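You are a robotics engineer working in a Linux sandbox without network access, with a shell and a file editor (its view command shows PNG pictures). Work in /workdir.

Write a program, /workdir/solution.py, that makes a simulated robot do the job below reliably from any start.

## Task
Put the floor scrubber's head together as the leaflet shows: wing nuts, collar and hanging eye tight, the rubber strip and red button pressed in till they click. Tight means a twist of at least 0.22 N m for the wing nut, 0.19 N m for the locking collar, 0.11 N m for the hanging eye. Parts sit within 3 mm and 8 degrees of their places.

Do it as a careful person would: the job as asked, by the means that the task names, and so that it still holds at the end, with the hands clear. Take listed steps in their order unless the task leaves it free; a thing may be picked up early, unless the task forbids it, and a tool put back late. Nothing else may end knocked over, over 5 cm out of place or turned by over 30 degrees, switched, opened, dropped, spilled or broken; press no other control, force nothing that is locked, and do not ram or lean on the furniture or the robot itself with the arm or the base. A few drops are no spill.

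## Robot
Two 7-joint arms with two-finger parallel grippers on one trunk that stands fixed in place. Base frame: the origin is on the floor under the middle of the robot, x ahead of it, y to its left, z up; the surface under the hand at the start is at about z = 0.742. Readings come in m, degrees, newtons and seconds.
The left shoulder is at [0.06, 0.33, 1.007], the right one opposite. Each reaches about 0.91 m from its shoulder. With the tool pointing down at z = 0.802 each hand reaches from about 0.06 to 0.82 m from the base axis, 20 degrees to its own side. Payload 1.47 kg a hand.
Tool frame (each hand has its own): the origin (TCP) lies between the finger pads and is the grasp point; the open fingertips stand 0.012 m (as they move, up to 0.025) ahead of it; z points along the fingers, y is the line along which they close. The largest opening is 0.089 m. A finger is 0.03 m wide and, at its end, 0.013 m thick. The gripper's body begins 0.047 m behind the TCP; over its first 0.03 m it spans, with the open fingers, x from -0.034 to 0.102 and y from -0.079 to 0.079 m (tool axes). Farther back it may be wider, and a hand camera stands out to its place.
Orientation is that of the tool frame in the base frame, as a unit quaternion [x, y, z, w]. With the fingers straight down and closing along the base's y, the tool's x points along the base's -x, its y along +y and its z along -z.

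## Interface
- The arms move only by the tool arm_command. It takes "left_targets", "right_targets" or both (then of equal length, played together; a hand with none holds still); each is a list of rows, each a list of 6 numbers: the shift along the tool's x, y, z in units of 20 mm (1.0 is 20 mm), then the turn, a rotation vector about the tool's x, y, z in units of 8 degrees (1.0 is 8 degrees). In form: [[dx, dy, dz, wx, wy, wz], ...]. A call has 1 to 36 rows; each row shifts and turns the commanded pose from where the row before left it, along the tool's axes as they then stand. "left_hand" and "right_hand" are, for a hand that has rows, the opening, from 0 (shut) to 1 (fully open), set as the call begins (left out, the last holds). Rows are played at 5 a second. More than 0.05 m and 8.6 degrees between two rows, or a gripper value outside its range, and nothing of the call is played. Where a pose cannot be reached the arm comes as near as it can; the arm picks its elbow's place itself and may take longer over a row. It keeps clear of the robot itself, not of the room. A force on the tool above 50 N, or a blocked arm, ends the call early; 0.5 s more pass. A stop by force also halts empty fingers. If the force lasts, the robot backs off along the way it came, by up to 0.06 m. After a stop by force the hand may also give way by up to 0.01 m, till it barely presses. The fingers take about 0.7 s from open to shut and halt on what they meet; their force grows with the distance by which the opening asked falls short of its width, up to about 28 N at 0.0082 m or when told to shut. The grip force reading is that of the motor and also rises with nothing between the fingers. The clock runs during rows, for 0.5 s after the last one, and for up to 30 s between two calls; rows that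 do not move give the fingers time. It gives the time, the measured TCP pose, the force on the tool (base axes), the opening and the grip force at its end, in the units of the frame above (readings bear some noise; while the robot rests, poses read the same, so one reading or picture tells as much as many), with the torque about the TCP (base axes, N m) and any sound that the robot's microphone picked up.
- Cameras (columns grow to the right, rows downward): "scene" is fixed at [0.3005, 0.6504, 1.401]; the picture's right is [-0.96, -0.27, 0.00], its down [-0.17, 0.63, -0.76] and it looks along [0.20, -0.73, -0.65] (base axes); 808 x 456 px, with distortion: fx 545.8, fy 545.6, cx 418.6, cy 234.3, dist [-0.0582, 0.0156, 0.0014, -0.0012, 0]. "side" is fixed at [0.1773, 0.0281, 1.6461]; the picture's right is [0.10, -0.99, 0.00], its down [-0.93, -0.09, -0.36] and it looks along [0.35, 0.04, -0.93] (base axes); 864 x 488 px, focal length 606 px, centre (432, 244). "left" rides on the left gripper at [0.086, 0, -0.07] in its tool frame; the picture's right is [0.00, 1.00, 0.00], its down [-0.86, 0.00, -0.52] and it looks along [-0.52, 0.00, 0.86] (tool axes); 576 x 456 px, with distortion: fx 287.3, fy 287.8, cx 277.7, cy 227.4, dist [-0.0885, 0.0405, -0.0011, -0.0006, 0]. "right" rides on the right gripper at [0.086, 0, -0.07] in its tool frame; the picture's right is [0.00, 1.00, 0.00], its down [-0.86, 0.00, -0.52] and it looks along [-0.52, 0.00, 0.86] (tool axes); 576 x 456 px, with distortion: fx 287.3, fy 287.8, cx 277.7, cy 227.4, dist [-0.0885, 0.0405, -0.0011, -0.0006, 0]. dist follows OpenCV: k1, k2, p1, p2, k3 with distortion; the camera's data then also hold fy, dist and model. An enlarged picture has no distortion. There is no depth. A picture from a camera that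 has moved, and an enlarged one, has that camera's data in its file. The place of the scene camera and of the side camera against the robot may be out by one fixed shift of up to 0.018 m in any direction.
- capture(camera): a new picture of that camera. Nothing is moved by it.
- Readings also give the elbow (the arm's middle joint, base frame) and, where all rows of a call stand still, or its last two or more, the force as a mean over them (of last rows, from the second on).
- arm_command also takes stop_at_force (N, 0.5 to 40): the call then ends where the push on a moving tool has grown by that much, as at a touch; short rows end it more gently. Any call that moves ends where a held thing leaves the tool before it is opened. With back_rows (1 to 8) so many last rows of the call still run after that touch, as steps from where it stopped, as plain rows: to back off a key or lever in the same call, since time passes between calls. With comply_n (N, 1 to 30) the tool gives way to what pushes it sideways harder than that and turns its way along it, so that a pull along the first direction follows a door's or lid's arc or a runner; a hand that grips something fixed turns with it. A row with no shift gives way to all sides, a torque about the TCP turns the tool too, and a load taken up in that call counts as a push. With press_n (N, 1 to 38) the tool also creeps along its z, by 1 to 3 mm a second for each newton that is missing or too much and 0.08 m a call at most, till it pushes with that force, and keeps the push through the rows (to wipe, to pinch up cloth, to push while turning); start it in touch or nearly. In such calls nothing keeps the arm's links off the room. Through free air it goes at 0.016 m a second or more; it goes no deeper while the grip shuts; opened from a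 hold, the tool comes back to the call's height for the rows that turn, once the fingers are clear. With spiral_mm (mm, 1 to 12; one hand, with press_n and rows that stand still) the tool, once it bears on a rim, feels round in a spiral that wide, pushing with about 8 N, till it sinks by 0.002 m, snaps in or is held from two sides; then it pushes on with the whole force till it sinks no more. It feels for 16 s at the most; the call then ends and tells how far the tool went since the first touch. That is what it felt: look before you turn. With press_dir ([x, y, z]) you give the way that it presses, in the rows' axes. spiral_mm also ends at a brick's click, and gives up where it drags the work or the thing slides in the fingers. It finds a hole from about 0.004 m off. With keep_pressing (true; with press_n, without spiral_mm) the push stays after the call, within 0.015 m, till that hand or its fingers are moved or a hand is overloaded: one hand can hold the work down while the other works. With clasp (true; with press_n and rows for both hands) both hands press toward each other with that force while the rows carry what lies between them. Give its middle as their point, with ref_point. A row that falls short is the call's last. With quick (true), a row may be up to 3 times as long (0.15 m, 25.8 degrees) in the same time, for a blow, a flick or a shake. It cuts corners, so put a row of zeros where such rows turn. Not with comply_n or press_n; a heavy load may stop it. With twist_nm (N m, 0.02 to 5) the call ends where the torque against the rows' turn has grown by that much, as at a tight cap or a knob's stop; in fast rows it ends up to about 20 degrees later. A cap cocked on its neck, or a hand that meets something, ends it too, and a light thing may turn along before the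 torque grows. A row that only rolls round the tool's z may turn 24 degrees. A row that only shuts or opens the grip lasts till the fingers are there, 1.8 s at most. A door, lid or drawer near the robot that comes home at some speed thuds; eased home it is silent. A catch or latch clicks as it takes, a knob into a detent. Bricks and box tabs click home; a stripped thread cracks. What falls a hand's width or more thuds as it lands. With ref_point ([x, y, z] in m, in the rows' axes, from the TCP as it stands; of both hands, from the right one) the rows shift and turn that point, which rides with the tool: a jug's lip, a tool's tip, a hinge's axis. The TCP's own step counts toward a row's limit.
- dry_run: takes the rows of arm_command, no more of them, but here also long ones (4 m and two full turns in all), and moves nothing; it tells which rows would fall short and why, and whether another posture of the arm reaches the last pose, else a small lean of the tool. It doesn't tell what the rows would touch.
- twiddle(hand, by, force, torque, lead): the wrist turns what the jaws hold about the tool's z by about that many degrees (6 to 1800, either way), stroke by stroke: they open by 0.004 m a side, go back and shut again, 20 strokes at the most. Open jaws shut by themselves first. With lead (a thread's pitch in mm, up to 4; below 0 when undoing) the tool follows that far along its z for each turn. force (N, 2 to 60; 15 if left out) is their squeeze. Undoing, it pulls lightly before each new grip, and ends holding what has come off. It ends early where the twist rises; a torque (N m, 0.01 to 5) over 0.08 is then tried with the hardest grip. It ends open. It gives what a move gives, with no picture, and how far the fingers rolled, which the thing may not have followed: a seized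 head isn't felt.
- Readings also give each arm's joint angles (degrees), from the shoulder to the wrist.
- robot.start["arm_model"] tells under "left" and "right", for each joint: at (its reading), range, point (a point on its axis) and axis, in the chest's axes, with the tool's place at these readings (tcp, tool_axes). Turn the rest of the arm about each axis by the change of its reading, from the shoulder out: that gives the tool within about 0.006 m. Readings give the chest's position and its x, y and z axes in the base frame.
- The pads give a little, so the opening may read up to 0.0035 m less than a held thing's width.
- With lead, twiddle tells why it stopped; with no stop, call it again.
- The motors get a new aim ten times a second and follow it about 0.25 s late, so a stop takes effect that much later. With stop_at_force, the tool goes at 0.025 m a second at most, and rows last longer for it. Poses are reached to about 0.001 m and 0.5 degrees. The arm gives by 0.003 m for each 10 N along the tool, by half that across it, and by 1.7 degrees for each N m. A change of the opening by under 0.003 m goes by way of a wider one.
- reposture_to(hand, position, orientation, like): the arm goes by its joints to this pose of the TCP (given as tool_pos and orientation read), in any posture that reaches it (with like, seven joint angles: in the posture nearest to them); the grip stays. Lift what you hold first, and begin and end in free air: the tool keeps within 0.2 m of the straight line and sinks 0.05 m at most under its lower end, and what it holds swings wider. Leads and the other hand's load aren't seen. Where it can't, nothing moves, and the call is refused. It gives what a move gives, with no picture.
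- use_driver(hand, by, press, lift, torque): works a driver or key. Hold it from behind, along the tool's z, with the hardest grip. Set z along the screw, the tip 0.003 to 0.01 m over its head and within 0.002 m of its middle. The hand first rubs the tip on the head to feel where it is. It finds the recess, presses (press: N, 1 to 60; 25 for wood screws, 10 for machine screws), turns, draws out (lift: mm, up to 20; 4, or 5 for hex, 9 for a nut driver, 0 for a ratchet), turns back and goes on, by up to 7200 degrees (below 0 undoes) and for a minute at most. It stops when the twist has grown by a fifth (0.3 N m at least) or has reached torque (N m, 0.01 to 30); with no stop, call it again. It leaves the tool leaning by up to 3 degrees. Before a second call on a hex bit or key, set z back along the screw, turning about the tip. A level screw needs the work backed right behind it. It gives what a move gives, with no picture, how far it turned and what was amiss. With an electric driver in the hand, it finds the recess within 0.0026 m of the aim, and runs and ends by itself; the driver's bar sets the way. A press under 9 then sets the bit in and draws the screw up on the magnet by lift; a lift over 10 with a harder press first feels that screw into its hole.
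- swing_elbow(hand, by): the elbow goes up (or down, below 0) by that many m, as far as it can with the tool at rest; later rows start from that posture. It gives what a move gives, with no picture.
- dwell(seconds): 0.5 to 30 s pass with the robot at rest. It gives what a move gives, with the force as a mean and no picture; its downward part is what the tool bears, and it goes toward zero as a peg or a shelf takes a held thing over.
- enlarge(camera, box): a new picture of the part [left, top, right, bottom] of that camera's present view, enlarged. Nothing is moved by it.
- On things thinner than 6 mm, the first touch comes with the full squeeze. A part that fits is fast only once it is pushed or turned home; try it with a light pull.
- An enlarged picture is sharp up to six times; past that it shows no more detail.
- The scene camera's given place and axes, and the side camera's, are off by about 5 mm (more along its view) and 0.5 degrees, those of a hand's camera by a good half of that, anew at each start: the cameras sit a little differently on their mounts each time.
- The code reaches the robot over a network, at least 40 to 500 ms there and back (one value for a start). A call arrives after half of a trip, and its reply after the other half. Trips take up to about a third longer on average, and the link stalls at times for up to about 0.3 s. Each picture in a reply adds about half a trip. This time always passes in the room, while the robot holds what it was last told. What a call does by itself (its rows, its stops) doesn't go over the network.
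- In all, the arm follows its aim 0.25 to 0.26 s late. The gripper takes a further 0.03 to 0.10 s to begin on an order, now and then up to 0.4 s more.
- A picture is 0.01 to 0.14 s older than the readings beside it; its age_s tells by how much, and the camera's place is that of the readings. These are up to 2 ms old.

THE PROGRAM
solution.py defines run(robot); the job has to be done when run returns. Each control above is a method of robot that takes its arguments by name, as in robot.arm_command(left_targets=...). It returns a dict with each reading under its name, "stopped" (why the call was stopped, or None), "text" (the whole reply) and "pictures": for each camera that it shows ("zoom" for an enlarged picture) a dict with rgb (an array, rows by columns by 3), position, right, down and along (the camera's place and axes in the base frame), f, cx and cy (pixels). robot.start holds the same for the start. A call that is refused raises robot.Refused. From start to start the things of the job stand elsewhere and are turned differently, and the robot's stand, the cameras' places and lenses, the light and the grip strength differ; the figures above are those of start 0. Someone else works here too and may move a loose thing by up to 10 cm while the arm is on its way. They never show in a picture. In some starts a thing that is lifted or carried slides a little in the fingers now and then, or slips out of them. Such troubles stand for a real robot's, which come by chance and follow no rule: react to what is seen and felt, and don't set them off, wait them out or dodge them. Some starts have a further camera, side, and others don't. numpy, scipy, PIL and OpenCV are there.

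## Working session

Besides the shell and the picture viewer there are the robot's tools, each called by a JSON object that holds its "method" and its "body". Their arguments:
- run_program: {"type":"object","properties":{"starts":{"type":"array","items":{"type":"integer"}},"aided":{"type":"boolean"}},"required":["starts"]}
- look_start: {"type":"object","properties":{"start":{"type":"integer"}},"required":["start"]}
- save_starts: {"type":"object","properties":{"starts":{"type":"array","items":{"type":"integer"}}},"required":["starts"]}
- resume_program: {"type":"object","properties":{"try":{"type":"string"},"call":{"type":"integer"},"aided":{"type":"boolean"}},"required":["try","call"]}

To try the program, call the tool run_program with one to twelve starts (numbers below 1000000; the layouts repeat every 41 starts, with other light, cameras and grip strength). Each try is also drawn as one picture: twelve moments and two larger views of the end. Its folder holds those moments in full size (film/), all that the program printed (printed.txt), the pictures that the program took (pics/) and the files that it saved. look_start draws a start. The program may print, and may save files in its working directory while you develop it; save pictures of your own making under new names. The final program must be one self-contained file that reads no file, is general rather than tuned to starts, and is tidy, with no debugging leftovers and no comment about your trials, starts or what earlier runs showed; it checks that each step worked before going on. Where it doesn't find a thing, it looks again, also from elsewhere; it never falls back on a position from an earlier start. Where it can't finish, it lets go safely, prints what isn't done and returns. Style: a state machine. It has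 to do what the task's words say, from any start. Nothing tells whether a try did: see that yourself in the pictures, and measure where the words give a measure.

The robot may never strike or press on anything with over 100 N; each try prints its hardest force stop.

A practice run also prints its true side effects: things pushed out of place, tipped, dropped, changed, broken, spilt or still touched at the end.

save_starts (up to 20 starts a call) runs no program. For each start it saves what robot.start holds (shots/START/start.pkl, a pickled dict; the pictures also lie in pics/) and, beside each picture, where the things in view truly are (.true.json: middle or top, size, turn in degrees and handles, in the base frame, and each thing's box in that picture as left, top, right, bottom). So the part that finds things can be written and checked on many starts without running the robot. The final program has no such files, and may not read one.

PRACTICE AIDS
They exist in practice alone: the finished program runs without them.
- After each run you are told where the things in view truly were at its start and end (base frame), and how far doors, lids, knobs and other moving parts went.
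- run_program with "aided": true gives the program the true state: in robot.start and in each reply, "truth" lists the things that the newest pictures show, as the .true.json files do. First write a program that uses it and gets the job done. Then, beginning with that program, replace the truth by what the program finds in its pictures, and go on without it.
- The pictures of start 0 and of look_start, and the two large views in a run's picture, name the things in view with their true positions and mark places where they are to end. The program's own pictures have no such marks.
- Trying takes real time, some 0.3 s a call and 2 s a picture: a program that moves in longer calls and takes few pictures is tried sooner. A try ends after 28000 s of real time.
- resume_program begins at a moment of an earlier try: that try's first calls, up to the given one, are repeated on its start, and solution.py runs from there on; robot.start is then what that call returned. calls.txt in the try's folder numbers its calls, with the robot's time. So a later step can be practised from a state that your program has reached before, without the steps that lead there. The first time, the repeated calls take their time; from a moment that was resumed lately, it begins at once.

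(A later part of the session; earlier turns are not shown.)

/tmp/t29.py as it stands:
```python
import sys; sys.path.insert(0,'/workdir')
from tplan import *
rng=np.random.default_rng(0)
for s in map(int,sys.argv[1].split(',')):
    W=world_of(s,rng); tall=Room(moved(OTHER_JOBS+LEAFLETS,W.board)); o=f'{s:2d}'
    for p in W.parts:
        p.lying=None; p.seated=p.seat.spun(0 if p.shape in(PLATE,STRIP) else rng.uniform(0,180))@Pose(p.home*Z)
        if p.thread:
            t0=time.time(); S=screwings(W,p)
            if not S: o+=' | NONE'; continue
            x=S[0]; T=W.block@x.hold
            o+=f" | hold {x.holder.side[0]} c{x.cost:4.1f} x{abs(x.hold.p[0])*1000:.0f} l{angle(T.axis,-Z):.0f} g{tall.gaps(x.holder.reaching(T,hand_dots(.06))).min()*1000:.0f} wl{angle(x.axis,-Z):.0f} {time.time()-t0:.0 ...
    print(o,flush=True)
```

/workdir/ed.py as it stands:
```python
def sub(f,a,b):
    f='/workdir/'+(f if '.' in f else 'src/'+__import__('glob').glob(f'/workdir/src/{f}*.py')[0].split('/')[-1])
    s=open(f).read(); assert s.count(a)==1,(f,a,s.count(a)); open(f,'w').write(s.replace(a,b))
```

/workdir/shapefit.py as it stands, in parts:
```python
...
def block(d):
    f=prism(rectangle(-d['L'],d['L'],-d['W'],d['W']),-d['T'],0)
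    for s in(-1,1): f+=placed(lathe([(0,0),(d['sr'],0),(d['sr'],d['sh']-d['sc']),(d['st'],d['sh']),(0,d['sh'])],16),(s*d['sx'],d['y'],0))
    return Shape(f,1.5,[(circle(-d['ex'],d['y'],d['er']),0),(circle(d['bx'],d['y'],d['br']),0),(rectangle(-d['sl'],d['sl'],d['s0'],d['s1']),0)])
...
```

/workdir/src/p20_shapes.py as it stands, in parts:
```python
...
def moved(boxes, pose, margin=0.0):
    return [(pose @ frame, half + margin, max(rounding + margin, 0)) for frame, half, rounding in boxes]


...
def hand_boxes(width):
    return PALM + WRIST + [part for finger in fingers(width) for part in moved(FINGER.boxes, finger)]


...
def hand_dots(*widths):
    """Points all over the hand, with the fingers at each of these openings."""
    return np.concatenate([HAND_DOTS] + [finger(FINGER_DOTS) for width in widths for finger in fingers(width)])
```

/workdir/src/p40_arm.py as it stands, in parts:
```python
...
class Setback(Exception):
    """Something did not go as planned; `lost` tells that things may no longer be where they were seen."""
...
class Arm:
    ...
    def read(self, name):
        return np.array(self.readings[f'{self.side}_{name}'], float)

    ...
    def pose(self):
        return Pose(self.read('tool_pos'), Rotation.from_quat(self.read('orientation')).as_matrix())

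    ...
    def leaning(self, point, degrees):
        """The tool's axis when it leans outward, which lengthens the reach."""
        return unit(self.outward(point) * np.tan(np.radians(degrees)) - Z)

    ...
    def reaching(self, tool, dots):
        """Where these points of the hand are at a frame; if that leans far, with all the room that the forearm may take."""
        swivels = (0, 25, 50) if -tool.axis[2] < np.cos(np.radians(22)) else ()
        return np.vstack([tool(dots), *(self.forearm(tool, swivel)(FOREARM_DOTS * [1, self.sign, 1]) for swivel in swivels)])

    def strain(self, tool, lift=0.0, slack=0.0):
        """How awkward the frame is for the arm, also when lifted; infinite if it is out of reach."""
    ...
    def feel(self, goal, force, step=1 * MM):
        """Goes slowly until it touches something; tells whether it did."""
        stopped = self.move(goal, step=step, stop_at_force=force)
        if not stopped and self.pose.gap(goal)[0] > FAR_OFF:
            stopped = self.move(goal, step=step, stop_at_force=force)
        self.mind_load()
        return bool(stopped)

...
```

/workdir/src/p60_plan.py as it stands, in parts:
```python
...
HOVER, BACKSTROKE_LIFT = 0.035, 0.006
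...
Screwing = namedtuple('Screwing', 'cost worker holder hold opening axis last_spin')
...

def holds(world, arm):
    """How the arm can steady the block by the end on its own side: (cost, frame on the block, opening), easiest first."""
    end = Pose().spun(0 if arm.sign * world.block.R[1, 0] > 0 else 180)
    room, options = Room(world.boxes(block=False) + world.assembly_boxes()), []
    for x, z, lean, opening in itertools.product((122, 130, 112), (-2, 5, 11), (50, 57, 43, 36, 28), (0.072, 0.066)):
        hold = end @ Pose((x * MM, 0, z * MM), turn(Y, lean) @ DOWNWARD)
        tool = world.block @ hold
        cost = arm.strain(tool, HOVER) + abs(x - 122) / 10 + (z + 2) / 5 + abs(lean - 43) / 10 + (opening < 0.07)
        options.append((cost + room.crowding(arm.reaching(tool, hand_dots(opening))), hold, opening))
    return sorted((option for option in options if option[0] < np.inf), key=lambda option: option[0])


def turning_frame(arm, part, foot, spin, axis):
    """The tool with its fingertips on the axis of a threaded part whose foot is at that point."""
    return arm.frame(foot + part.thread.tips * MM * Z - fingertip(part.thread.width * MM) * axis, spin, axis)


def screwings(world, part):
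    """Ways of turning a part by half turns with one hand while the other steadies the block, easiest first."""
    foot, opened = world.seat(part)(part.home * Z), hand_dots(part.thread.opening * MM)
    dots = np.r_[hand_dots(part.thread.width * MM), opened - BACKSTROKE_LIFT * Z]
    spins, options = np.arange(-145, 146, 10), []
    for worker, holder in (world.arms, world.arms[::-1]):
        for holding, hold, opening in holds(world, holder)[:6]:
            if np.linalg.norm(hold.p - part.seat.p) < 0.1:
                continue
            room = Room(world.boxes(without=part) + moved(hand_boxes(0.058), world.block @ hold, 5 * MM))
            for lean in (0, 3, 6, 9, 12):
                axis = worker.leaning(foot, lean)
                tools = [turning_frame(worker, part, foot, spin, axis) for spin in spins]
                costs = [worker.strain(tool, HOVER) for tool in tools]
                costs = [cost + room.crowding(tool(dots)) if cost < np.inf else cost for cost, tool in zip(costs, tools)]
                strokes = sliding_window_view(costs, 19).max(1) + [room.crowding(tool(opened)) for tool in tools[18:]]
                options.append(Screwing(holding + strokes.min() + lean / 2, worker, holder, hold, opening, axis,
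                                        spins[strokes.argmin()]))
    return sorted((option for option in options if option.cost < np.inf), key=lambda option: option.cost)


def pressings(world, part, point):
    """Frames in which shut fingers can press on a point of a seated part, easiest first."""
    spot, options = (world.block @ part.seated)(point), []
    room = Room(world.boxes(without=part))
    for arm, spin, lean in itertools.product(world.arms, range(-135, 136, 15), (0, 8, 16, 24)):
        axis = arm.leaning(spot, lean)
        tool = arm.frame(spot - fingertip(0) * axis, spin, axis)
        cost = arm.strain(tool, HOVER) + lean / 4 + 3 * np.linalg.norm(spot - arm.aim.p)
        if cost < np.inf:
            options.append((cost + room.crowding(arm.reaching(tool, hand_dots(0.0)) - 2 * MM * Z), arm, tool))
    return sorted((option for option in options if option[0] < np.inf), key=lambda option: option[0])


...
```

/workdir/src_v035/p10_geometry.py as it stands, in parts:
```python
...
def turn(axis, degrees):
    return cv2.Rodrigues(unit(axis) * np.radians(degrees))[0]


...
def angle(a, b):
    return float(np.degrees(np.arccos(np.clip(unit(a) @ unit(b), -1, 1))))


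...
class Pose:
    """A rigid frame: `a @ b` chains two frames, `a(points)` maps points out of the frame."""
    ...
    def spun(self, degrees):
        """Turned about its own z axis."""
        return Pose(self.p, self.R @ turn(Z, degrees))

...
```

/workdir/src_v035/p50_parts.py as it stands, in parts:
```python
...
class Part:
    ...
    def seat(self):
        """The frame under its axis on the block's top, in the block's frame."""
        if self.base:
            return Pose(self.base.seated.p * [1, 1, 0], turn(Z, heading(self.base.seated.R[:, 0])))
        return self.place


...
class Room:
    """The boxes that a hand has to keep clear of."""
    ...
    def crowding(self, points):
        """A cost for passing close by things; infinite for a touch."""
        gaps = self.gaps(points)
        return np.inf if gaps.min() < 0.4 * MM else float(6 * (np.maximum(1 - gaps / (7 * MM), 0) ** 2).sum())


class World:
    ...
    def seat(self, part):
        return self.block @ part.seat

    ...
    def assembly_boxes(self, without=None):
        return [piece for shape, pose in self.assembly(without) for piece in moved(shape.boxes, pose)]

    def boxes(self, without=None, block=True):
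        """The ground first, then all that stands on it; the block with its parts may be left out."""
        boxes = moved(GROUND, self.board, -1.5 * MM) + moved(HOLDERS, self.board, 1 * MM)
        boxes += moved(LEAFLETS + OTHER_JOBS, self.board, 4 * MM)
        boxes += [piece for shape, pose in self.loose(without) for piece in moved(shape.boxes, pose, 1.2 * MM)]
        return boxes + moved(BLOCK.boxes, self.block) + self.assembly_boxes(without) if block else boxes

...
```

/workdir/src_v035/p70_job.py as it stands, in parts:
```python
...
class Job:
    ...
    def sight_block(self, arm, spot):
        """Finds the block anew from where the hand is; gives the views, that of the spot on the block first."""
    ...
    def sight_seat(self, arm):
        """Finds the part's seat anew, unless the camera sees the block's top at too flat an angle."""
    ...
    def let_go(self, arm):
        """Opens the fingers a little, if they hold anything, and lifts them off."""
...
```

```bash
cd /workdir && kill -- -$(cat /tmp/bash_jobs.1000/e309ea42cbbf/pid); python - <<'E'
from ed import sub
s=open('src/p60_plan.py').read()
a=s.index('def screwings'); b=s.index('def pressings')
new='''def screwings(world, part):
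    """Ways of turning a part by half turns with one hand while the other steadies the block, easiest first."""
    foot, opened = world.seat(part)(part.home * Z), hand_dots(part.thread.opening * MM)
    dots = np.r_[hand_dots(part.thread.width * MM), opened - BACKSTROKE_LIFT * Z]
    room, spins, options = Room(world.boxes(without=part)), np.arange(-145, 146, 10), []
    for worker, holder in (world.arms, world.arms[::-1]):
        helps = [way for way in holds(world, holder)[:6] if np.linalg.norm(way[1].p - part.seat.p) > 0.1]
        for lean in (0, 3, 6, 9, 12) if helps else ():
            axis = worker.leaning(foot, lean)
            tools = [turning_frame(worker, part, foot, spin, axis) for spin in spins]
            costs = [worker.strain(tool, HOVER) + room.crowding(tool(dots)) for tool in tools]
            descents = [room.crowding(tool(opened)) for tool in tools[18:]]
            for holding, hold, opening in helps:
                hand = Room(moved(hand_boxes(0.058), world.block @ hold, 5 * MM))
                beside = [cost + hand.crowding(tool(dots)) if cost < np.inf else cost for cost, tool in zip(costs, tools)]
                strokes = sliding_window_view(beside, 19).max(1) + descents
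                options.append(Screwing(holding + strokes.min() + lean / 2, worker, holder, hold, opening, axis,
                                        spins[strokes.argmin()]))
    return sorted((option for option in options if option.cost < np.inf), key=lambda option: option.cost)


'''
open('src/p60_plan.py','w').write(s[:a]+new+s[b:])
E
export OMP_NUM_THREADS=1 OPENBLAS_NUM_THREADS=1
(timeout 500 python /tmp/t29.py $(seq -s, 0 14) > /tmp/a.txt &  timeout 500 python /tmp/t29.py $(seq -s, 15 29) > /tmp/b.txt; wait; cat /tmp/a.txt /tmp/b.txt); head -3 runs/035_start22/dev.txt
```

```text
 0 | hold r c 5.1 x122 l43 g28 wl0 3s | hold l c 5.1 x122 l43 g61 wl0 3s | hold r c10.5 x122 l50 g15 wl9 3s | hold r c 0.8 x122 l43 g28 wl0 2s
 1 | hold r c 5.1 x122 l43 g36 wl0 2s | hold l c 5.1 x122 l43 g28 wl0 2s | hold l c 6.3 x122 l50 g28 wl0 4s | hold r c 0.8 x122 l43 g36 wl0 2s
 2 | hold r c 5.1 x122 l43 g17 wl0 2s | hold l c 5.1 x122 l43 g49 wl0 2s | hold r c 8.4 x130 l43 g17 wl0 2s | hold r c 0.8 x122 l43 g17 wl0 1s
 3 | hold r c 5.0 x122 l43 g33 wl0 2s | hold l c 5.0 x122 l43 g45 wl0 2s | hold l c 5.1 x130 l43 g39 wl0 3s | hold r c 0.8 x122 l43 g33 wl0 2s
 4 | hold l c 6.9 x122 l43 g23 wl0 2s | hold r c 6.2 x122 l36 g13 wl0 2s | hold l c12.5 x130 l43 g18 wl12 2s | hold l c 0.9 x122 l43 g23 wl0 2s
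 5 | hold r c 5.1 x122 l43 g21 wl0 2s | hold l c 5.0 x122 l43 g45 wl0 2s | hold l c10.3 x122 l50 g29 wl6 2s | hold r c 0.8 x122 l43 g21 wl0 2s
 6 | hold r c 5.1 x122 l43 g17 wl0 2s | hold l c 5.0 x122 l43 g48 wl0 1s | hold r c 5.1 x130 l43 g17 wl0 2s | hold r c 0.8 x122 l43 g17 wl0 2s
 7 | hold r c 5.1 x122 l43 g24 wl0 2s | hold l c 5.2 x122 l43 g44 wl0 1s | hold r c 8.5 x130 l43 g25 wl0 2s | hold r c 0.8 x122 l43 g24 wl0 2s
 8 | hold r c 5.7 x122 l36 g14 wl0 2s | hold l c 6.5 x122 l43 g31 wl0 2s | hold l c11.4 x130 l43 g25 wl12 2s | hold r c 1.3 x122 l36 g14 wl0 2s
 9 | hold r c 5.1 x122 l43 g39 wl0 2s | hold l c 5.1 x122 l43 g32 wl0 2s | hold l c10.5 x122 l50 g32 wl9 3s | hold r c 0.8 x122 l43 g39 wl0 2s
10 | hold r c 5.1 x122 l43 g19 wl0 2s | hold l c 5.1 x122 l43 g20 wl0 2s | hold r c11.3 x130 l43 g20 wl9 3s | hold r c 0.8 x122 l43 g19 wl0 1s
11 | hold r c 8.6 x122 l43 g18 wl3 2s | hold l c 6.9 x122 l43 g41 wl0 2s | hold l c 9.8 x122 l43 g41 wl6 3s | hold r c 2.1 x122 l43 g18 wl0 2s
12 | hold r c 5.5 x122 l36 g22 wl0 2s | hold l c 8.9 x122 l43 g54 wl3 1s | hold r c10.5 x122 l43 g8 wl6 2s | hold r c 1.3 x122 l36 g22 wl0 1s
13 | hold r c 5.4 x122 l43 g22 wl0 2s | hold l c14.5 x122 l43 g54 wl9 1s | hold r c 5.9 x130 l43 g22 wl0 2s | hold r c 1.0 x122 l43 g22 wl0 1s
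14 | hold r c 5.1 x122 l43 g26 wl0 2s | hold l c 5.0 x122 l43 g40 wl0 2s | hold r c 5.1 x130 l43 g26 wl0 2s | hold r c 0.8 x122 l43 g26 wl0 1s
15 | hold r c 5.1 x122 l43 g27 wl0 2s | hold l c 5.7 x122 l43 g29 wl0 2s | hold r c 5.4 x122 l50 g13 wl0 4s | hold r c 0.8 x122 l43 g27 wl0 2s
16 | hold r c 5.6 x122 l36 g12 wl0 2s | hold l c 5.7 x122 l43 g29 wl0 2s | hold l c12.0 x130 l43 g23 wl12 4s | hold r c 1.3 x122 l36 g12 wl0 2s
17 | hold r c 5.0 x122 l43 g18 wl0 2s | hold l c 9.2 x122 l43 g48 wl0 2s | hold r c 5.1 x130 l43 g19 wl0 2s | hold r c 0.8 x122 l43 g18 wl0 1s
18 | hold r c 5.2 x122 l43 g10 wl0 2s | hold l c 5.1 x122 l43 g58 wl0 2s | hold r c 5.1 x130 l43 g11 wl0 2s | hold r c 0.9 x122 l43 g10 wl0 1s
19 | hold r c 5.1 x122 l43 g28 wl0 2s | hold l c 5.1 x122 l43 g27 wl0 2s | hold l c 8.5 x130 l43 g22 wl0 3s | hold r c 0.8 x122 l43 g28 wl0 2s
20 | hold r c 5.0 x122 l43 g13 wl0 2s | hold l c14.9 x122 l43 g40 wl9 1s | hold r c 5.3 x130 l43 g14 wl0 2s | hold r c 0.8 x122 l43 g13 wl0 1s
21 | hold r c 5.2 x122 l43 g11 wl0 2s | hold l c15.4 x122 l43 g29 wl9 1s | hold r c 5.1 x130 l43 g12 wl0 2s | hold r c 0.9 x122 l43 g11 wl0 2s
22 | hold r c 5.1 x122 l43 g12 wl0 2s | hold l c 5.1 x122 l43 g35 wl0 2s | hold l c10.5 x122 l50 g13 wl6 2s | hold r c 0.8 x122 l43 g12 wl0 1s
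23 | hold r c 5.1 x122 l43 g30 wl0 2s | hold l c 5.1 x122 l43 g40 wl0 2s | hold l c 5.7 x122 l50 g34 wl0 2s | hold r c 0.8 x122 l43 g30 wl0 2s
24 | hold r c 5.1 x122 l43 g30 wl0 2s | hold l c 5.1 x122 l43 g60 wl0 2s | hold l c 6.7 x122 l50 g50 wl0 3s | hold r c 0.8 x122 l43 g30 wl0 2s
25 | hold r c 5.1 x122 l43 g17 wl0 2s | hold l c 6.3 x122 l43 g49 wl0 2s | hold r c 5.1 x130 l43 g17 wl0 3s | hold r c 0.8 x122 l43 g17 wl0 2s
26 | hold r c 5.1 x122 l43 g41 wl0 2s | hold l c 5.1 x122 l43 g23 wl0 2s | hold r c 8.1 x122 l50 g29 wl0 2s | hold r c 0.8 x122 l43 g41 wl0 2s
27 | hold r c 5.1 x122 l43 g13 wl0 3s | hold l c 5.1 x122 l43 g50 wl0 2s | hold l c 5.2 x122 l50 g29 wl0 3s | hold r c 0.8 x122 l43 g13 wl0 2s
28 | hold r c 5.1 x122 l43 g35 wl0 2s | hold l c 6.7 x122 l43 g46 wl0 2s | hold r c 5.1 x130 l43 g36 wl0 2s | hold r c 0.8 x122 l43 g35 wl0 1s
29 | hold r c 5.6 x122 l36 g25 wl0 2s | hold l c 5.4 x122 l43 g14 wl0 1s | NONE | hold r c 1.3 x122 l36 g25 wl0 1s
      {'OPENBLAS_NUM_THREADS': '1', 'OMP_NUM_THREADS': '1'} 2
      reposture_to left [ 38.6 -18.7 -15.5] [-16.7  10.9  -4.6]
      reposture_to right [ 64.3 -29.6 -25.2] [-15.8  11.1  -5.7]
```

```bash
cd /workdir && python - <<'E'
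from ed import sub
s=open('src/p60_plan.py').read()
a=s.index('def holds'); b=s.index('def turning_frame')
new='''def holds(world, arm):
    """How the arm can steady the block by the end on its own side: (cost, frame on the block, opening), easiest first."""
    end = Pose().spun(0 if arm.sign * world.block.R[1, 0] > 0 else 180)
    room, options = Room(world.boxes(block=False) + world.assembly_boxes()), []
    for x, lean in itertools.product((122, 130, 112), (57, 50, 43, 36, 28)):
        ways = []
        for z, opening in itertools.product((-2, 5, 11), (0.072, 0.066)):
            hold = end @ Pose((x * MM, 0, z * MM), turn(Y, lean) @ DOWNWARD)
            tool = world.block @ hold
            cost = arm.strain(tool, HOVER) + abs(x - 122) / 10 + (z + 2) / 5 + abs(lean - 43) / 10 + (opening < 0.07)
            ways.append((cost + room.crowding(arm.reaching(tool, hand_dots(opening))), hold, opening))
        options.append(min(ways, key=lambda way: way[0]))
    return sorted((option for option in options if option[0] < np.inf), key=lambda option: option[0])


'''
open('src/p60_plan.py','w').write(s[:a]+new+s[b:])
sub('p60',"holds(world, holder)[:6] if","holds(world, holder)[:9] if")
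E
export OMP_NUM_THREADS=1 OPENBLAS_NUM_THREADS=1
(timeout 500 python /tmp/t29.py $(seq -s, 0 14) > /tmp/a.txt &  timeout 500 python /tmp/t29.py $(seq -s, 15 29) > /tmp/b.txt; wait; cat /tmp/a.txt /tmp/b.txt)
```

```text
 0 | hold r c 5.1 x122 l43 g28 wl0 2s | hold l c 5.1 x122 l43 g61 wl0 3s | hold r c 9.0 x130 l50 g20 wl3 4s | hold r c 0.8 x122 l43 g28 wl0 2s
 1 | hold r c 5.1 x122 l43 g36 wl0 2s | hold l c 5.1 x122 l43 g28 wl0 2s | hold l c 6.3 x122 l50 g28 wl0 4s | hold r c 0.8 x122 l43 g36 wl0 2s
 2 | hold r c 5.1 x122 l43 g17 wl0 2s | hold l c 5.1 x122 l43 g49 wl0 2s | hold r c 8.4 x130 l43 g17 wl0 3s | hold r c 0.8 x122 l43 g17 wl0 2s
 3 | hold r c 5.0 x122 l43 g33 wl0 3s | hold l c 5.0 x122 l43 g45 wl0 2s | hold l c 5.1 x130 l43 g39 wl0 3s | hold r c 0.8 x122 l43 g33 wl0 2s
 4 | hold l c 6.9 x122 l43 g23 wl0 3s | hold r c 6.2 x122 l36 g13 wl0 2s | hold l c12.5 x130 l43 g18 wl12 3s | hold l c 0.9 x122 l43 g23 wl0 2s
 5 | hold r c 5.1 x122 l43 g21 wl0 2s | hold l c 5.0 x122 l43 g45 wl0 2s | hold l c 8.6 x130 l50 g26 wl3 3s | hold r c 0.8 x122 l43 g21 wl0 2s
 6 | hold r c 5.1 x122 l43 g17 wl0 3s | hold l c 5.0 x122 l43 g48 wl0 2s | hold r c 5.1 x130 l43 g17 wl0 3s | hold r c 0.8 x122 l43 g17 wl0 2s
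 7 | hold r c 5.1 x122 l43 g24 wl0 2s | hold l c 5.2 x122 l43 g44 wl0 2s | hold r c 6.4 x122 l50 g9 wl0 3s | hold r c 0.8 x122 l43 g24 wl0 2s
 8 | hold r c 5.7 x122 l36 g14 wl0 2s | hold l c 6.5 x122 l43 g31 wl0 2s | hold l c11.4 x130 l43 g25 wl12 2s | hold r c 1.3 x122 l36 g14 wl0 2s
 9 | hold r c 5.1 x122 l43 g39 wl0 3s | hold l c 5.1 x122 l43 g32 wl0 2s | hold r c 8.8 x130 l50 g27 wl3 3s | hold r c 0.8 x122 l43 g39 wl0 2s
10 | hold r c 5.1 x122 l43 g19 wl0 3s | hold l c 5.1 x122 l43 g20 wl0 2s | hold r c11.3 x130 l43 g20 wl9 3s | hold r c 0.8 x122 l43 g19 wl0 2s
11 | hold r c 8.6 x122 l43 g18 wl3 3s | hold l c 6.9 x122 l43 g41 wl0 2s | hold l c 8.3 x130 l43 g37 wl0 3s | hold r c 2.1 x122 l43 g18 wl0 2s
12 | hold r c 5.5 x122 l36 g22 wl0 2s | hold l c 8.9 x122 l43 g54 wl3 2s | hold r c 5.8 x130 l43 g8 wl0 3s | hold r c 1.3 x122 l36 g22 wl0 2s
13 | hold r c 5.4 x122 l43 g22 wl0 3s | hold l c14.5 x122 l43 g54 wl9 1s | hold r c 5.9 x130 l43 g22 wl0 2s | hold r c 1.0 x122 l43 g22 wl0 2s
14 | hold r c 5.1 x122 l43 g26 wl0 2s | hold l c 5.0 x122 l43 g40 wl0 2s | hold r c 5.1 x130 l43 g26 wl0 3s | hold r c 0.8 x122 l43 g26 wl0 2s
15 | hold r c 5.1 x122 l43 g27 wl0 2s | hold l c 5.7 x122 l43 g29 wl0 3s | hold r c 5.4 x122 l50 g13 wl0 4s | hold r c 0.8 x122 l43 g27 wl0 3s
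16 | hold r c 5.6 x122 l36 g12 wl0 3s | hold l c 5.7 x122 l43 g29 wl0 3s | hold l c12.0 x130 l43 g23 wl12 4s | hold r c 1.3 x122 l36 g12 wl0 2s
17 | hold r c 5.0 x122 l43 g18 wl0 2s | hold l c 9.2 x122 l43 g48 wl0 2s | hold r c 5.1 x130 l43 g19 wl0 3s | hold r c 0.8 x122 l43 g18 wl0 2s
18 | hold r c 5.2 x122 l43 g10 wl0 3s | hold l c 5.1 x122 l43 g58 wl0 2s | hold r c 5.1 x130 l43 g11 wl0 3s | hold r c 0.9 x122 l43 g10 wl0 2s
19 | hold r c 5.1 x122 l43 g28 wl0 3s | hold l c 5.1 x122 l43 g27 wl0 2s | hold l c 6.2 x122 l57 g16 wl0 3s | hold r c 0.8 x122 l43 g28 wl0 2s
20 | hold r c 5.0 x122 l43 g13 wl0 2s | hold l c14.9 x122 l43 g40 wl9 2s | hold r c 5.3 x130 l43 g14 wl0 2s | hold r c 0.8 x122 l43 g13 wl0 2s
21 | hold r c 5.2 x122 l43 g11 wl0 3s | hold l c15.4 x122 l43 g29 wl9 2s | hold r c 5.1 x130 l43 g12 wl0 2s | hold r c 0.9 x122 l43 g11 wl0 2s
22 | hold r c 5.1 x122 l43 g12 wl0 3s | hold l c 5.1 x122 l43 g35 wl0 2s | hold l c10.5 x122 l50 g13 wl6 3s | hold r c 0.8 x122 l43 g12 wl0 2s
23 | hold r c 5.1 x122 l43 g30 wl0 3s | hold l c 5.1 x122 l43 g40 wl0 2s | hold l c 5.7 x122 l50 g34 wl0 3s | hold r c 0.8 x122 l43 g30 wl0 2s
24 | hold r c 5.1 x122 l43 g30 wl0 3s | hold l c 5.1 x122 l43 g60 wl0 2s | hold l c 6.7 x122 l50 g50 wl0 3s | hold r c 0.8 x122 l43 g30 wl0 2s
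25 | hold r c 5.1 x122 l43 g17 wl0 3s | hold l c 6.3 x122 l43 g49 wl0 2s | hold r c 5.1 x130 l43 g17 wl0 3s | hold r c 0.8 x122 l43 g17 wl0 2s
26 | hold r c 5.1 x122 l43 g41 wl0 3s | hold l c 5.1 x122 l43 g23 wl0 2s | hold r c 7.8 x130 l50 g29 wl0 3s | hold r c 0.8 x122 l43 g41 wl0 2s
27 | hold r c 5.1 x122 l43 g13 wl0 2s | hold l c 5.1 x122 l43 g50 wl0 2s | hold l c 5.2 x122 l50 g29 wl0 3s | hold r c 0.8 x122 l43 g13 wl0 2s
28 | hold r c 5.1 x122 l43 g35 wl0 3s | hold l c 6.7 x122 l43 g46 wl0 2s | hold r c 5.1 x130 l43 g36 wl0 3s | hold r c 0.8 x122 l43 g35 wl0 2s
29 | hold r c 5.6 x122 l36 g25 wl0 3s | hold l c 5.4 x122 l43 g14 wl0 2s | hold r c10.9 x130 l43 g7 wl0 3s | hold r c 1.3 x122 l36 g25 wl0 2s
```

```bash
cd /workdir && python - <<'E'
from ed import sub
sub('p60','''    for x, lean in itertools.product((122, 130, 112), (57, 50, 43, 36, 28)):''','''    for x, (lean, spin) in itertools.product((122, 130, 112), [(57, 0), (50, 0), (43, 0), (36, 0), (28, 0), (28, 180)]):''')
sub('p60','''turn(Y, lean) @ DOWNWARD)
            tool = world.block @ hold''','''turn(Y, lean) @ DOWNWARD).spun(spin)
            tool = world.block @ hold''')
E
sed -i 's/l{angle(T.axis,-Z):.0f} g/l{angle(T.axis,-Z):.0f}{"o" if T.R[2,0]<0 else " "} g/' /tmp/t29.py
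export OMP_NUM_THREADS=1 OPENBLAS_NUM_THREADS=1
(timeout 500 python /tmp/t29.py $(seq -s, 0 14) > /tmp/a.txt &  timeout 500 python /tmp/t29.py $(seq -s, 15 29) > /tmp/b.txt; wait; cat /tmp/a.txt /tmp/b.txt)
```

```text
 0 | hold r c 5.1 x122 l43  g28 wl0 2s | hold l c 5.1 x122 l43  g61 wl0 2s | hold l c 4.1 x122 l28o g65 wl0 3s | hold r c 0.8 x122 l43  g28 wl0 2s
 1 | hold r c 5.1 x122 l43  g36 wl0 2s | hold l c 5.1 x122 l43  g28 wl0 3s | hold r c 3.9 x122 l28o g51 wl0 4s | hold r c 0.8 x122 l43  g36 wl0 2s
 2 | hold r c 5.1 x122 l43  g17 wl0 2s | hold l c 5.1 x122 l43  g49 wl0 2s | hold l c 3.9 x122 l28o g58 wl0 3s | hold r c 0.8 x122 l43  g17 wl0 2s
 3 | hold r c 5.0 x122 l43  g33 wl0 3s | hold l c 5.0 x122 l43  g45 wl0 2s | hold l c 5.1 x130 l43  g39 wl0 3s | hold r c 0.8 x122 l43  g33 wl0 2s
 4 | hold l c 6.9 x122 l43  g23 wl0 3s | hold r c 6.2 x122 l36  g13 wl0 2s | hold r c 6.4 x122 l28o g33 wl0 3s | hold l c 0.9 x122 l43  g23 wl0 2s
 5 | hold r c 5.1 x122 l43  g21 wl0 3s | hold l c 5.0 x122 l43  g45 wl0 2s | hold r c 4.1 x122 l28o g49 wl0 3s | hold r c 0.8 x122 l43  g21 wl0 2s
 6 | hold r c 5.1 x122 l43  g17 wl0 3s | hold l c 5.0 x122 l43  g48 wl0 2s | hold r c 4.5 x122 l28o g54 wl0 3s | hold r c 0.8 x122 l43  g17 wl0 2s
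 7 | hold r c 5.1 x122 l43  g24 wl0 2s | hold l c 5.2 x122 l43  g44 wl0 2s | hold l c 3.9 x122 l28o g55 wl0 3s | hold r c 0.8 x122 l43  g24 wl0 2s
 8 | hold r c 5.7 x122 l36  g14 wl0 2s | hold l c 6.5 x122 l43  g31 wl0 2s | hold r c 4.6 x122 l28o g38 wl0 3s | hold r c 1.3 x122 l36  g14 wl0 2s
 9 | hold r c 5.1 x122 l43  g39 wl0 2s | hold l c 5.1 x122 l43  g32 wl0 2s | hold r c 4.1 x122 l28o g51 wl0 3s | hold r c 0.8 x122 l43  g39 wl0 3s
10 | hold r c 5.1 x122 l43  g19 wl0 3s | hold l c 5.1 x122 l43  g20 wl0 2s | hold l c 4.0 x122 l28o g51 wl0 3s | hold r c 0.8 x122 l43  g19 wl0 2s
11 | hold r c 8.6 x122 l43  g18 wl3 2s | hold l c 6.9 x122 l43  g41 wl0 2s | hold l c 7.2 x122 l28o g53 wl0 2s | hold r c 2.1 x122 l43  g18 wl0 2s
12 | hold r c 5.5 x122 l36  g22 wl0 2s | hold l c 8.9 x122 l43  g54 wl3 2s | hold r c 4.3 x122 l28o g45 wl0 3s | hold r c 1.3 x122 l36  g22 wl0 2s
13 | hold r c 5.4 x122 l43  g22 wl0 3s | hold l c14.5 x122 l43  g54 wl9 2s | hold r c 5.4 x122 l28o g48 wl0 2s | hold r c 1.0 x122 l43  g22 wl0 2s
14 | hold r c 5.1 x122 l43  g26 wl0 3s | hold l c 5.0 x122 l43  g40 wl0 2s | hold r c 5.1 x130 l43  g26 wl0 3s | hold r c 0.8 x122 l43  g26 wl0 2s
15 | hold r c 5.1 x122 l43  g27 wl0 2s | hold l c 5.7 x122 l43  g29 wl0 2s | hold r c 4.1 x122 l28o g55 wl0 3s | hold r c 0.8 x122 l43  g27 wl0 3s
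16 | hold r c 5.6 x122 l36  g12 wl0 2s | hold l c 5.7 x122 l43  g29 wl0 2s | hold r c 5.2 x122 l28o g32 wl0 4s | hold r c 1.3 x122 l36  g12 wl0 3s
17 | hold r c 5.0 x122 l43  g18 wl0 3s | hold l c 9.2 x122 l43  g48 wl0 3s | hold r c 4.3 x122 l28o g53 wl0 3s | hold r c 0.8 x122 l43  g18 wl0 2s
18 | hold r c 5.2 x122 l43  g10 wl0 3s | hold l c 5.1 x122 l43  g58 wl0 2s | hold r c 4.6 x122 l28o g50 wl0 3s | hold r c 0.9 x122 l43  g10 wl0 2s
19 | hold r c 5.1 x122 l43  g28 wl0 3s | hold l c 5.1 x122 l43  g27 wl0 2s | hold r c 3.9 x122 l28o g55 wl0 3s | hold r c 0.8 x122 l43  g28 wl0 2s
20 | hold r c 5.0 x122 l43  g13 wl0 3s | hold l c14.9 x122 l43  g40 wl9 2s | hold r c 4.5 x122 l28o g54 wl0 2s | hold r c 0.8 x122 l43  g13 wl0 2s
21 | hold r c 5.2 x122 l43  g11 wl0 3s | hold l c15.4 x122 l43  g29 wl9 2s | hold r c 4.5 x122 l28o g53 wl0 2s | hold r c 0.9 x122 l43  g11 wl0 2s
22 | hold r c 5.1 x122 l43  g12 wl0 2s | hold l c 5.1 x122 l43  g35 wl0 2s | hold r c 4.1 x122 l28o g48 wl0 3s | hold r c 0.8 x122 l43  g12 wl0 2s
23 | hold r c 5.1 x122 l43  g30 wl0 3s | hold l c 5.1 x122 l43  g40 wl0 2s | hold r c 3.9 x122 l28o g54 wl0 3s | hold r c 0.8 x122 l43  g30 wl0 2s
24 | hold r c 5.1 x122 l43  g30 wl0 3s | hold l c 5.1 x122 l43  g60 wl0 2s | hold r c 4.0 x122 l28o g61 wl0 3s | hold r c 0.8 x122 l43  g30 wl0 2s
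25 | hold r c 5.1 x122 l43  g17 wl0 2s | hold l c 6.3 x122 l43  g49 wl0 2s | hold r c 4.4 x122 l28o g54 wl0 2s | hold r c 0.8 x122 l43  g17 wl0 2s
26 | hold r c 5.1 x122 l43  g41 wl0 2s | hold l c 5.1 x122 l43  g23 wl0 2s | hold r c 4.1 x122 l28o g46 wl0 3s | hold r c 0.8 x122 l43  g41 wl0 2s
27 | hold r c 5.1 x122 l43  g13 wl0 2s | hold l c 5.1 x122 l43  g50 wl0 2s | hold r c 4.2 x122 l28o g45 wl0 3s | hold r c 0.8 x122 l43  g13 wl0 2s
28 | hold r c 5.1 x122 l43  g35 wl0 2s | hold l c 6.7 x122 l43  g46 wl0 2s | hold r c 5.1 x130 l43  g36 wl0 3s | hold r c 0.8 x122 l43  g35 wl0 2s
29 | hold r c 5.6 x122 l36  g25 wl0 2s | hold l c 5.4 x122 l43  g14 wl0 2s | hold r c 4.4 x122 l28o g45 wl0 3s | hold r c 1.3 x122 l36  g25 wl0 2s
```

```bash
cd /workdir && python - <<'E'
from ed import sub
sub('p70','''    def sight_seat(self, arm):
        """Finds the part's seat anew, unless the camera sees the block's top at too flat an angle."""
        world, base = self.world, self.part.base
        if self.sees_from_above(arm, arm.pose):
''','''    def sight_seat(self, arm):
        """Finds the part's seat anew, unless the camera sees the block's top at too flat an angle."""
        world, base = self.world, self.part.base
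        if self.sees_from_above(arm, arm.pose, self.part.seat.p):
''')
sub('p70','''    def sees_from_above(self, arm, tool):
        return angle(tool(arm.mount.p) - self.world.seat(self.part).p, Z) < 58
''','''    def sight_end(self, arm, hold):
        """Finds the block anew from over the end by which it is held, if the camera can."""
        if self.sees_from_above(arm, arm.pose, hold.p):
            self.sight_block(arm, hold.p)

    def sees_from_above(self, arm, tool, spot):
        return angle(tool(arm.mount.p) - self.world.block(spot), Z) < 58
''')
sub('p70','''        if not self.sees_from_above(arm, self.holding(arm, over)):''','''        if not self.sees_from_above(arm, self.holding(arm, over), part.seat.p):''')
sub('p70','''        self.sight_block(arm, hold.p)
        if arm.feel(self.world.block @ hold, 4, 5 * MM):
            raise Setback('something is in the way beside the block', lost=True)
''','''        self.sight_end(arm, hold)
        tool = self.world.block @ hold
        if arm.feel(tool, 4, 5 * MM) or arm.pose.gap(tool)[0] > 4 * MM:
            arm.unreached.append(tool)
            raise Setback('something is in the way beside the block', lost=True)
''')
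sub('p70','''            self.let_go(arm)
            self.sight_block(arm, hold.p)
''','''            self.let_go(arm)
            self.sight_end(arm, hold)
''')
E
grep -n "PICK wing nut" -A14 runs/035_start70/dev.txt | cut -c1-200 | sed -n 1,60p; grep -n "CALIB" -A12 runs/035_start70/dev.txt | cut -c1-200 | head -50
```

```text
68:[409s real 1124 sim 252 c145] PICK wing nut
69-      left cost 4.3 w33.8 point in tool [ 5.    0.   19.43] lean 0 picklean 16 spin 79 (0, 0) side 0
70-      feel 3 free off [ 0.69  0.79 -0.66] F [-1.1  0.5  0.5] 
71-      feel 2.5 free off [-0.13 -0.58 -0.58] F [-1.1  0.4  0. ] 
72-      grip w 34.0 ff 27.9
73-      hand #28 q0.60 d[-0.12 -0.4  -0.03] r[-0.51 -0.29  0.13] err[-0.38  0.36 -0.17] tt16
74-[430s real 1136 sim 262 c152] CARRY wing nut
75-      BLOCK #29 q0.74 moved [ 0.47 -0.23] -0.06
76-      hand #30 q0.60 d[-0.01 -0.02  0.04] r[-0.05  0.11  0.16] err[ 0.51  0.12 -0.22] tt0
77-[439s real 1151 sim 271 c157] INSERT wing nut
78-      feel 2 TOUCH off [ 0.09 -1.45  7.7 ] F [-0.4  0.6  0.6] held [ 0.29 -1.31 18.99] yaw -0.1 tilt 0.3
79-      feel 5 TOUCH off [ 0.59 -0.65  7.3 ] F [ 0.   1.2 -0.1] held [ 0.6  -0.72 18.62] yaw -0.1 tilt 0.2
80-      BLOCK #31 q0.72 moved [0.25 0.18] 0.02
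81-      hand #32 q0.62 d[-0.02 -0.02  0.02] r[-0.12 -0.02 -0.25] err[ 0.82 -0.35  0.06] tt0
82-      feel 2 TOUCH off [-0.02 -0.27  3.39] F [-0.1 -0.6  0.6] held [ 0.05 -0.14 14.67] yaw 0.2 tilt 0.2
--
119:[761s real 1681 sim 612 c288] PICK wing nut
120-      right cost 28.9 w33.8 point in tool [-12.5   -0.    21.93] lean -50 picklean 46 spin 117 (180, 0) side 0
121-      feel 3 free off [ 0.06 -0.14  0.78] F [-1.  -0.3  2.1] 
122-      feel 2.5 TOUCH off [-0.64 -0.34  5.07] F [-1.  -1.2  0.8] 
123-      grip w 0.1 ff 20.5
124-      left j [-20.6  11.1   0.   91.3   0.   77.7   0.5] p [ 560.   518.6 1040. ] aimgap 0.2 F [ 0.7  0.  -0.1]
125-      right j [ -33.4   53.1   38.1   90.7    5.7   74.1 -130.2] p [ 554.3 -241.1  771.2] aimgap 0.4 F [-0.3 -0.7 -0.2]
126-wing nut, pick: the fingers did not close on it as expected
127-[785s real 1693 sim 624 c294] RECOVER wing nut
128-      !! right arm_command  ['heard: thud']
129-[788s real 1695 sim 626 c296] SURVEY wing nut
130-[836s real 1794 sim 682 c322] SORT wing nut
131-      STRIP #43 q0.33 moved [-0.07 -2.3 ] 0.45
132-      wing nut [695.15 253.99 749.28] yaw -34.0 tilt 104.8 err[ 47.38 135.86 -64.21] tt0
133-      collet [685.35 240.14 747.01] yaw 5.3 tilt 0.0 err[-1.65  1.14  2.36] tt0
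5:[48s real 136 sim 45 c29] CALIBRATE socket plate
6-      GAUGE #0 q0.39 moved [ 4.89 -0.85] 0.44
7-      GAUGE #1 q0.33 moved [ 1.6  -1.54] 0.45
8-      GAUGE #2 q0.38 moved [ 6.4  -2.34] 0.49
9-      mount d[-0.78 -0.84  6.2 ] r[ 0.    0.01 -0.11] [0.63, 0.45, 0.59, 0.54, 0.73, 0.55] 3
10-      reposture_to right [ -0.9  11.3 -22.5] [-19.5  11.1  -1.4]
11-      GAUGE #4 q0.24 moved [-1.39  0.66] 0.23
12-      GAUGE #5 q0.25 moved [-1.54  2.38] 0.12
13-      GAUGE #6 q0.20 moved [-2.06 -3.29] -0.05
14-      mount d[2.07 1.14 5.24] r[0.27 0.39 0.15] [0.24, 0.04, 0.46, 0.32, 0.17, 0.34] 7
15-      left j [30.1 36.1 -8.  78.6  4.9 65.3 88.5] p [639.   68.2 895.4] aimgap 0.7 F [-0.3  0.3  0.7]
16-      right j [-19.4  11.2  -1.5  91.1   0.1  77.9   0. ] p [ 560.  -519.6 1040.2] aimgap 0.3 F [ 0.2 -0.5  0. ]
17-socket plate, calibrate: the views of the block do not agree
--
20:[187s real 466 sim 134 c77] CALIBRATE socket plate
21-      GAUGE #8 q0.69 moved [ 1.58 -2.56] 0.54
22-      GAUGE #9 q0.75 moved [ 1.1  -2.67] 0.52
23-      GAUGE #10 q0.80 moved [ 0.77 -2.62] 0.48
24-      mount d[-1.04 -1.09  6.18] r[-0.05  0.11 -0.01] [0.64, 0.36, 0.7, 0.67, 0.78, 0.65] 11
25-      reposture_to right [ -4.5  11.1 -18.3] [-17.5  11.   -3.6]
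26-      GAUGE #12 q0.24 moved [-3.    5.29] 0.04
27-      GAUGE #13 q0.24 moved [-1.19  1.02] 0.29
28-      GAUGE #14 q0.21 moved [-1.14 -3.25] 0.05
29-      mount d[ 2.26 -1.76  4.42] r[-0.19  0.53  0.21] [0.67, 0.47, 0.64, 0.6, 0.26, 0.38] 15
30-      BOARD #16 q0.37 moved [-0.89  0.71] 0.10
31-[273s real 630 sim 176 c97] SORT socket plate
32-      STRIP #17 q0.38 moved [-0.   -2.77] -0.03
```

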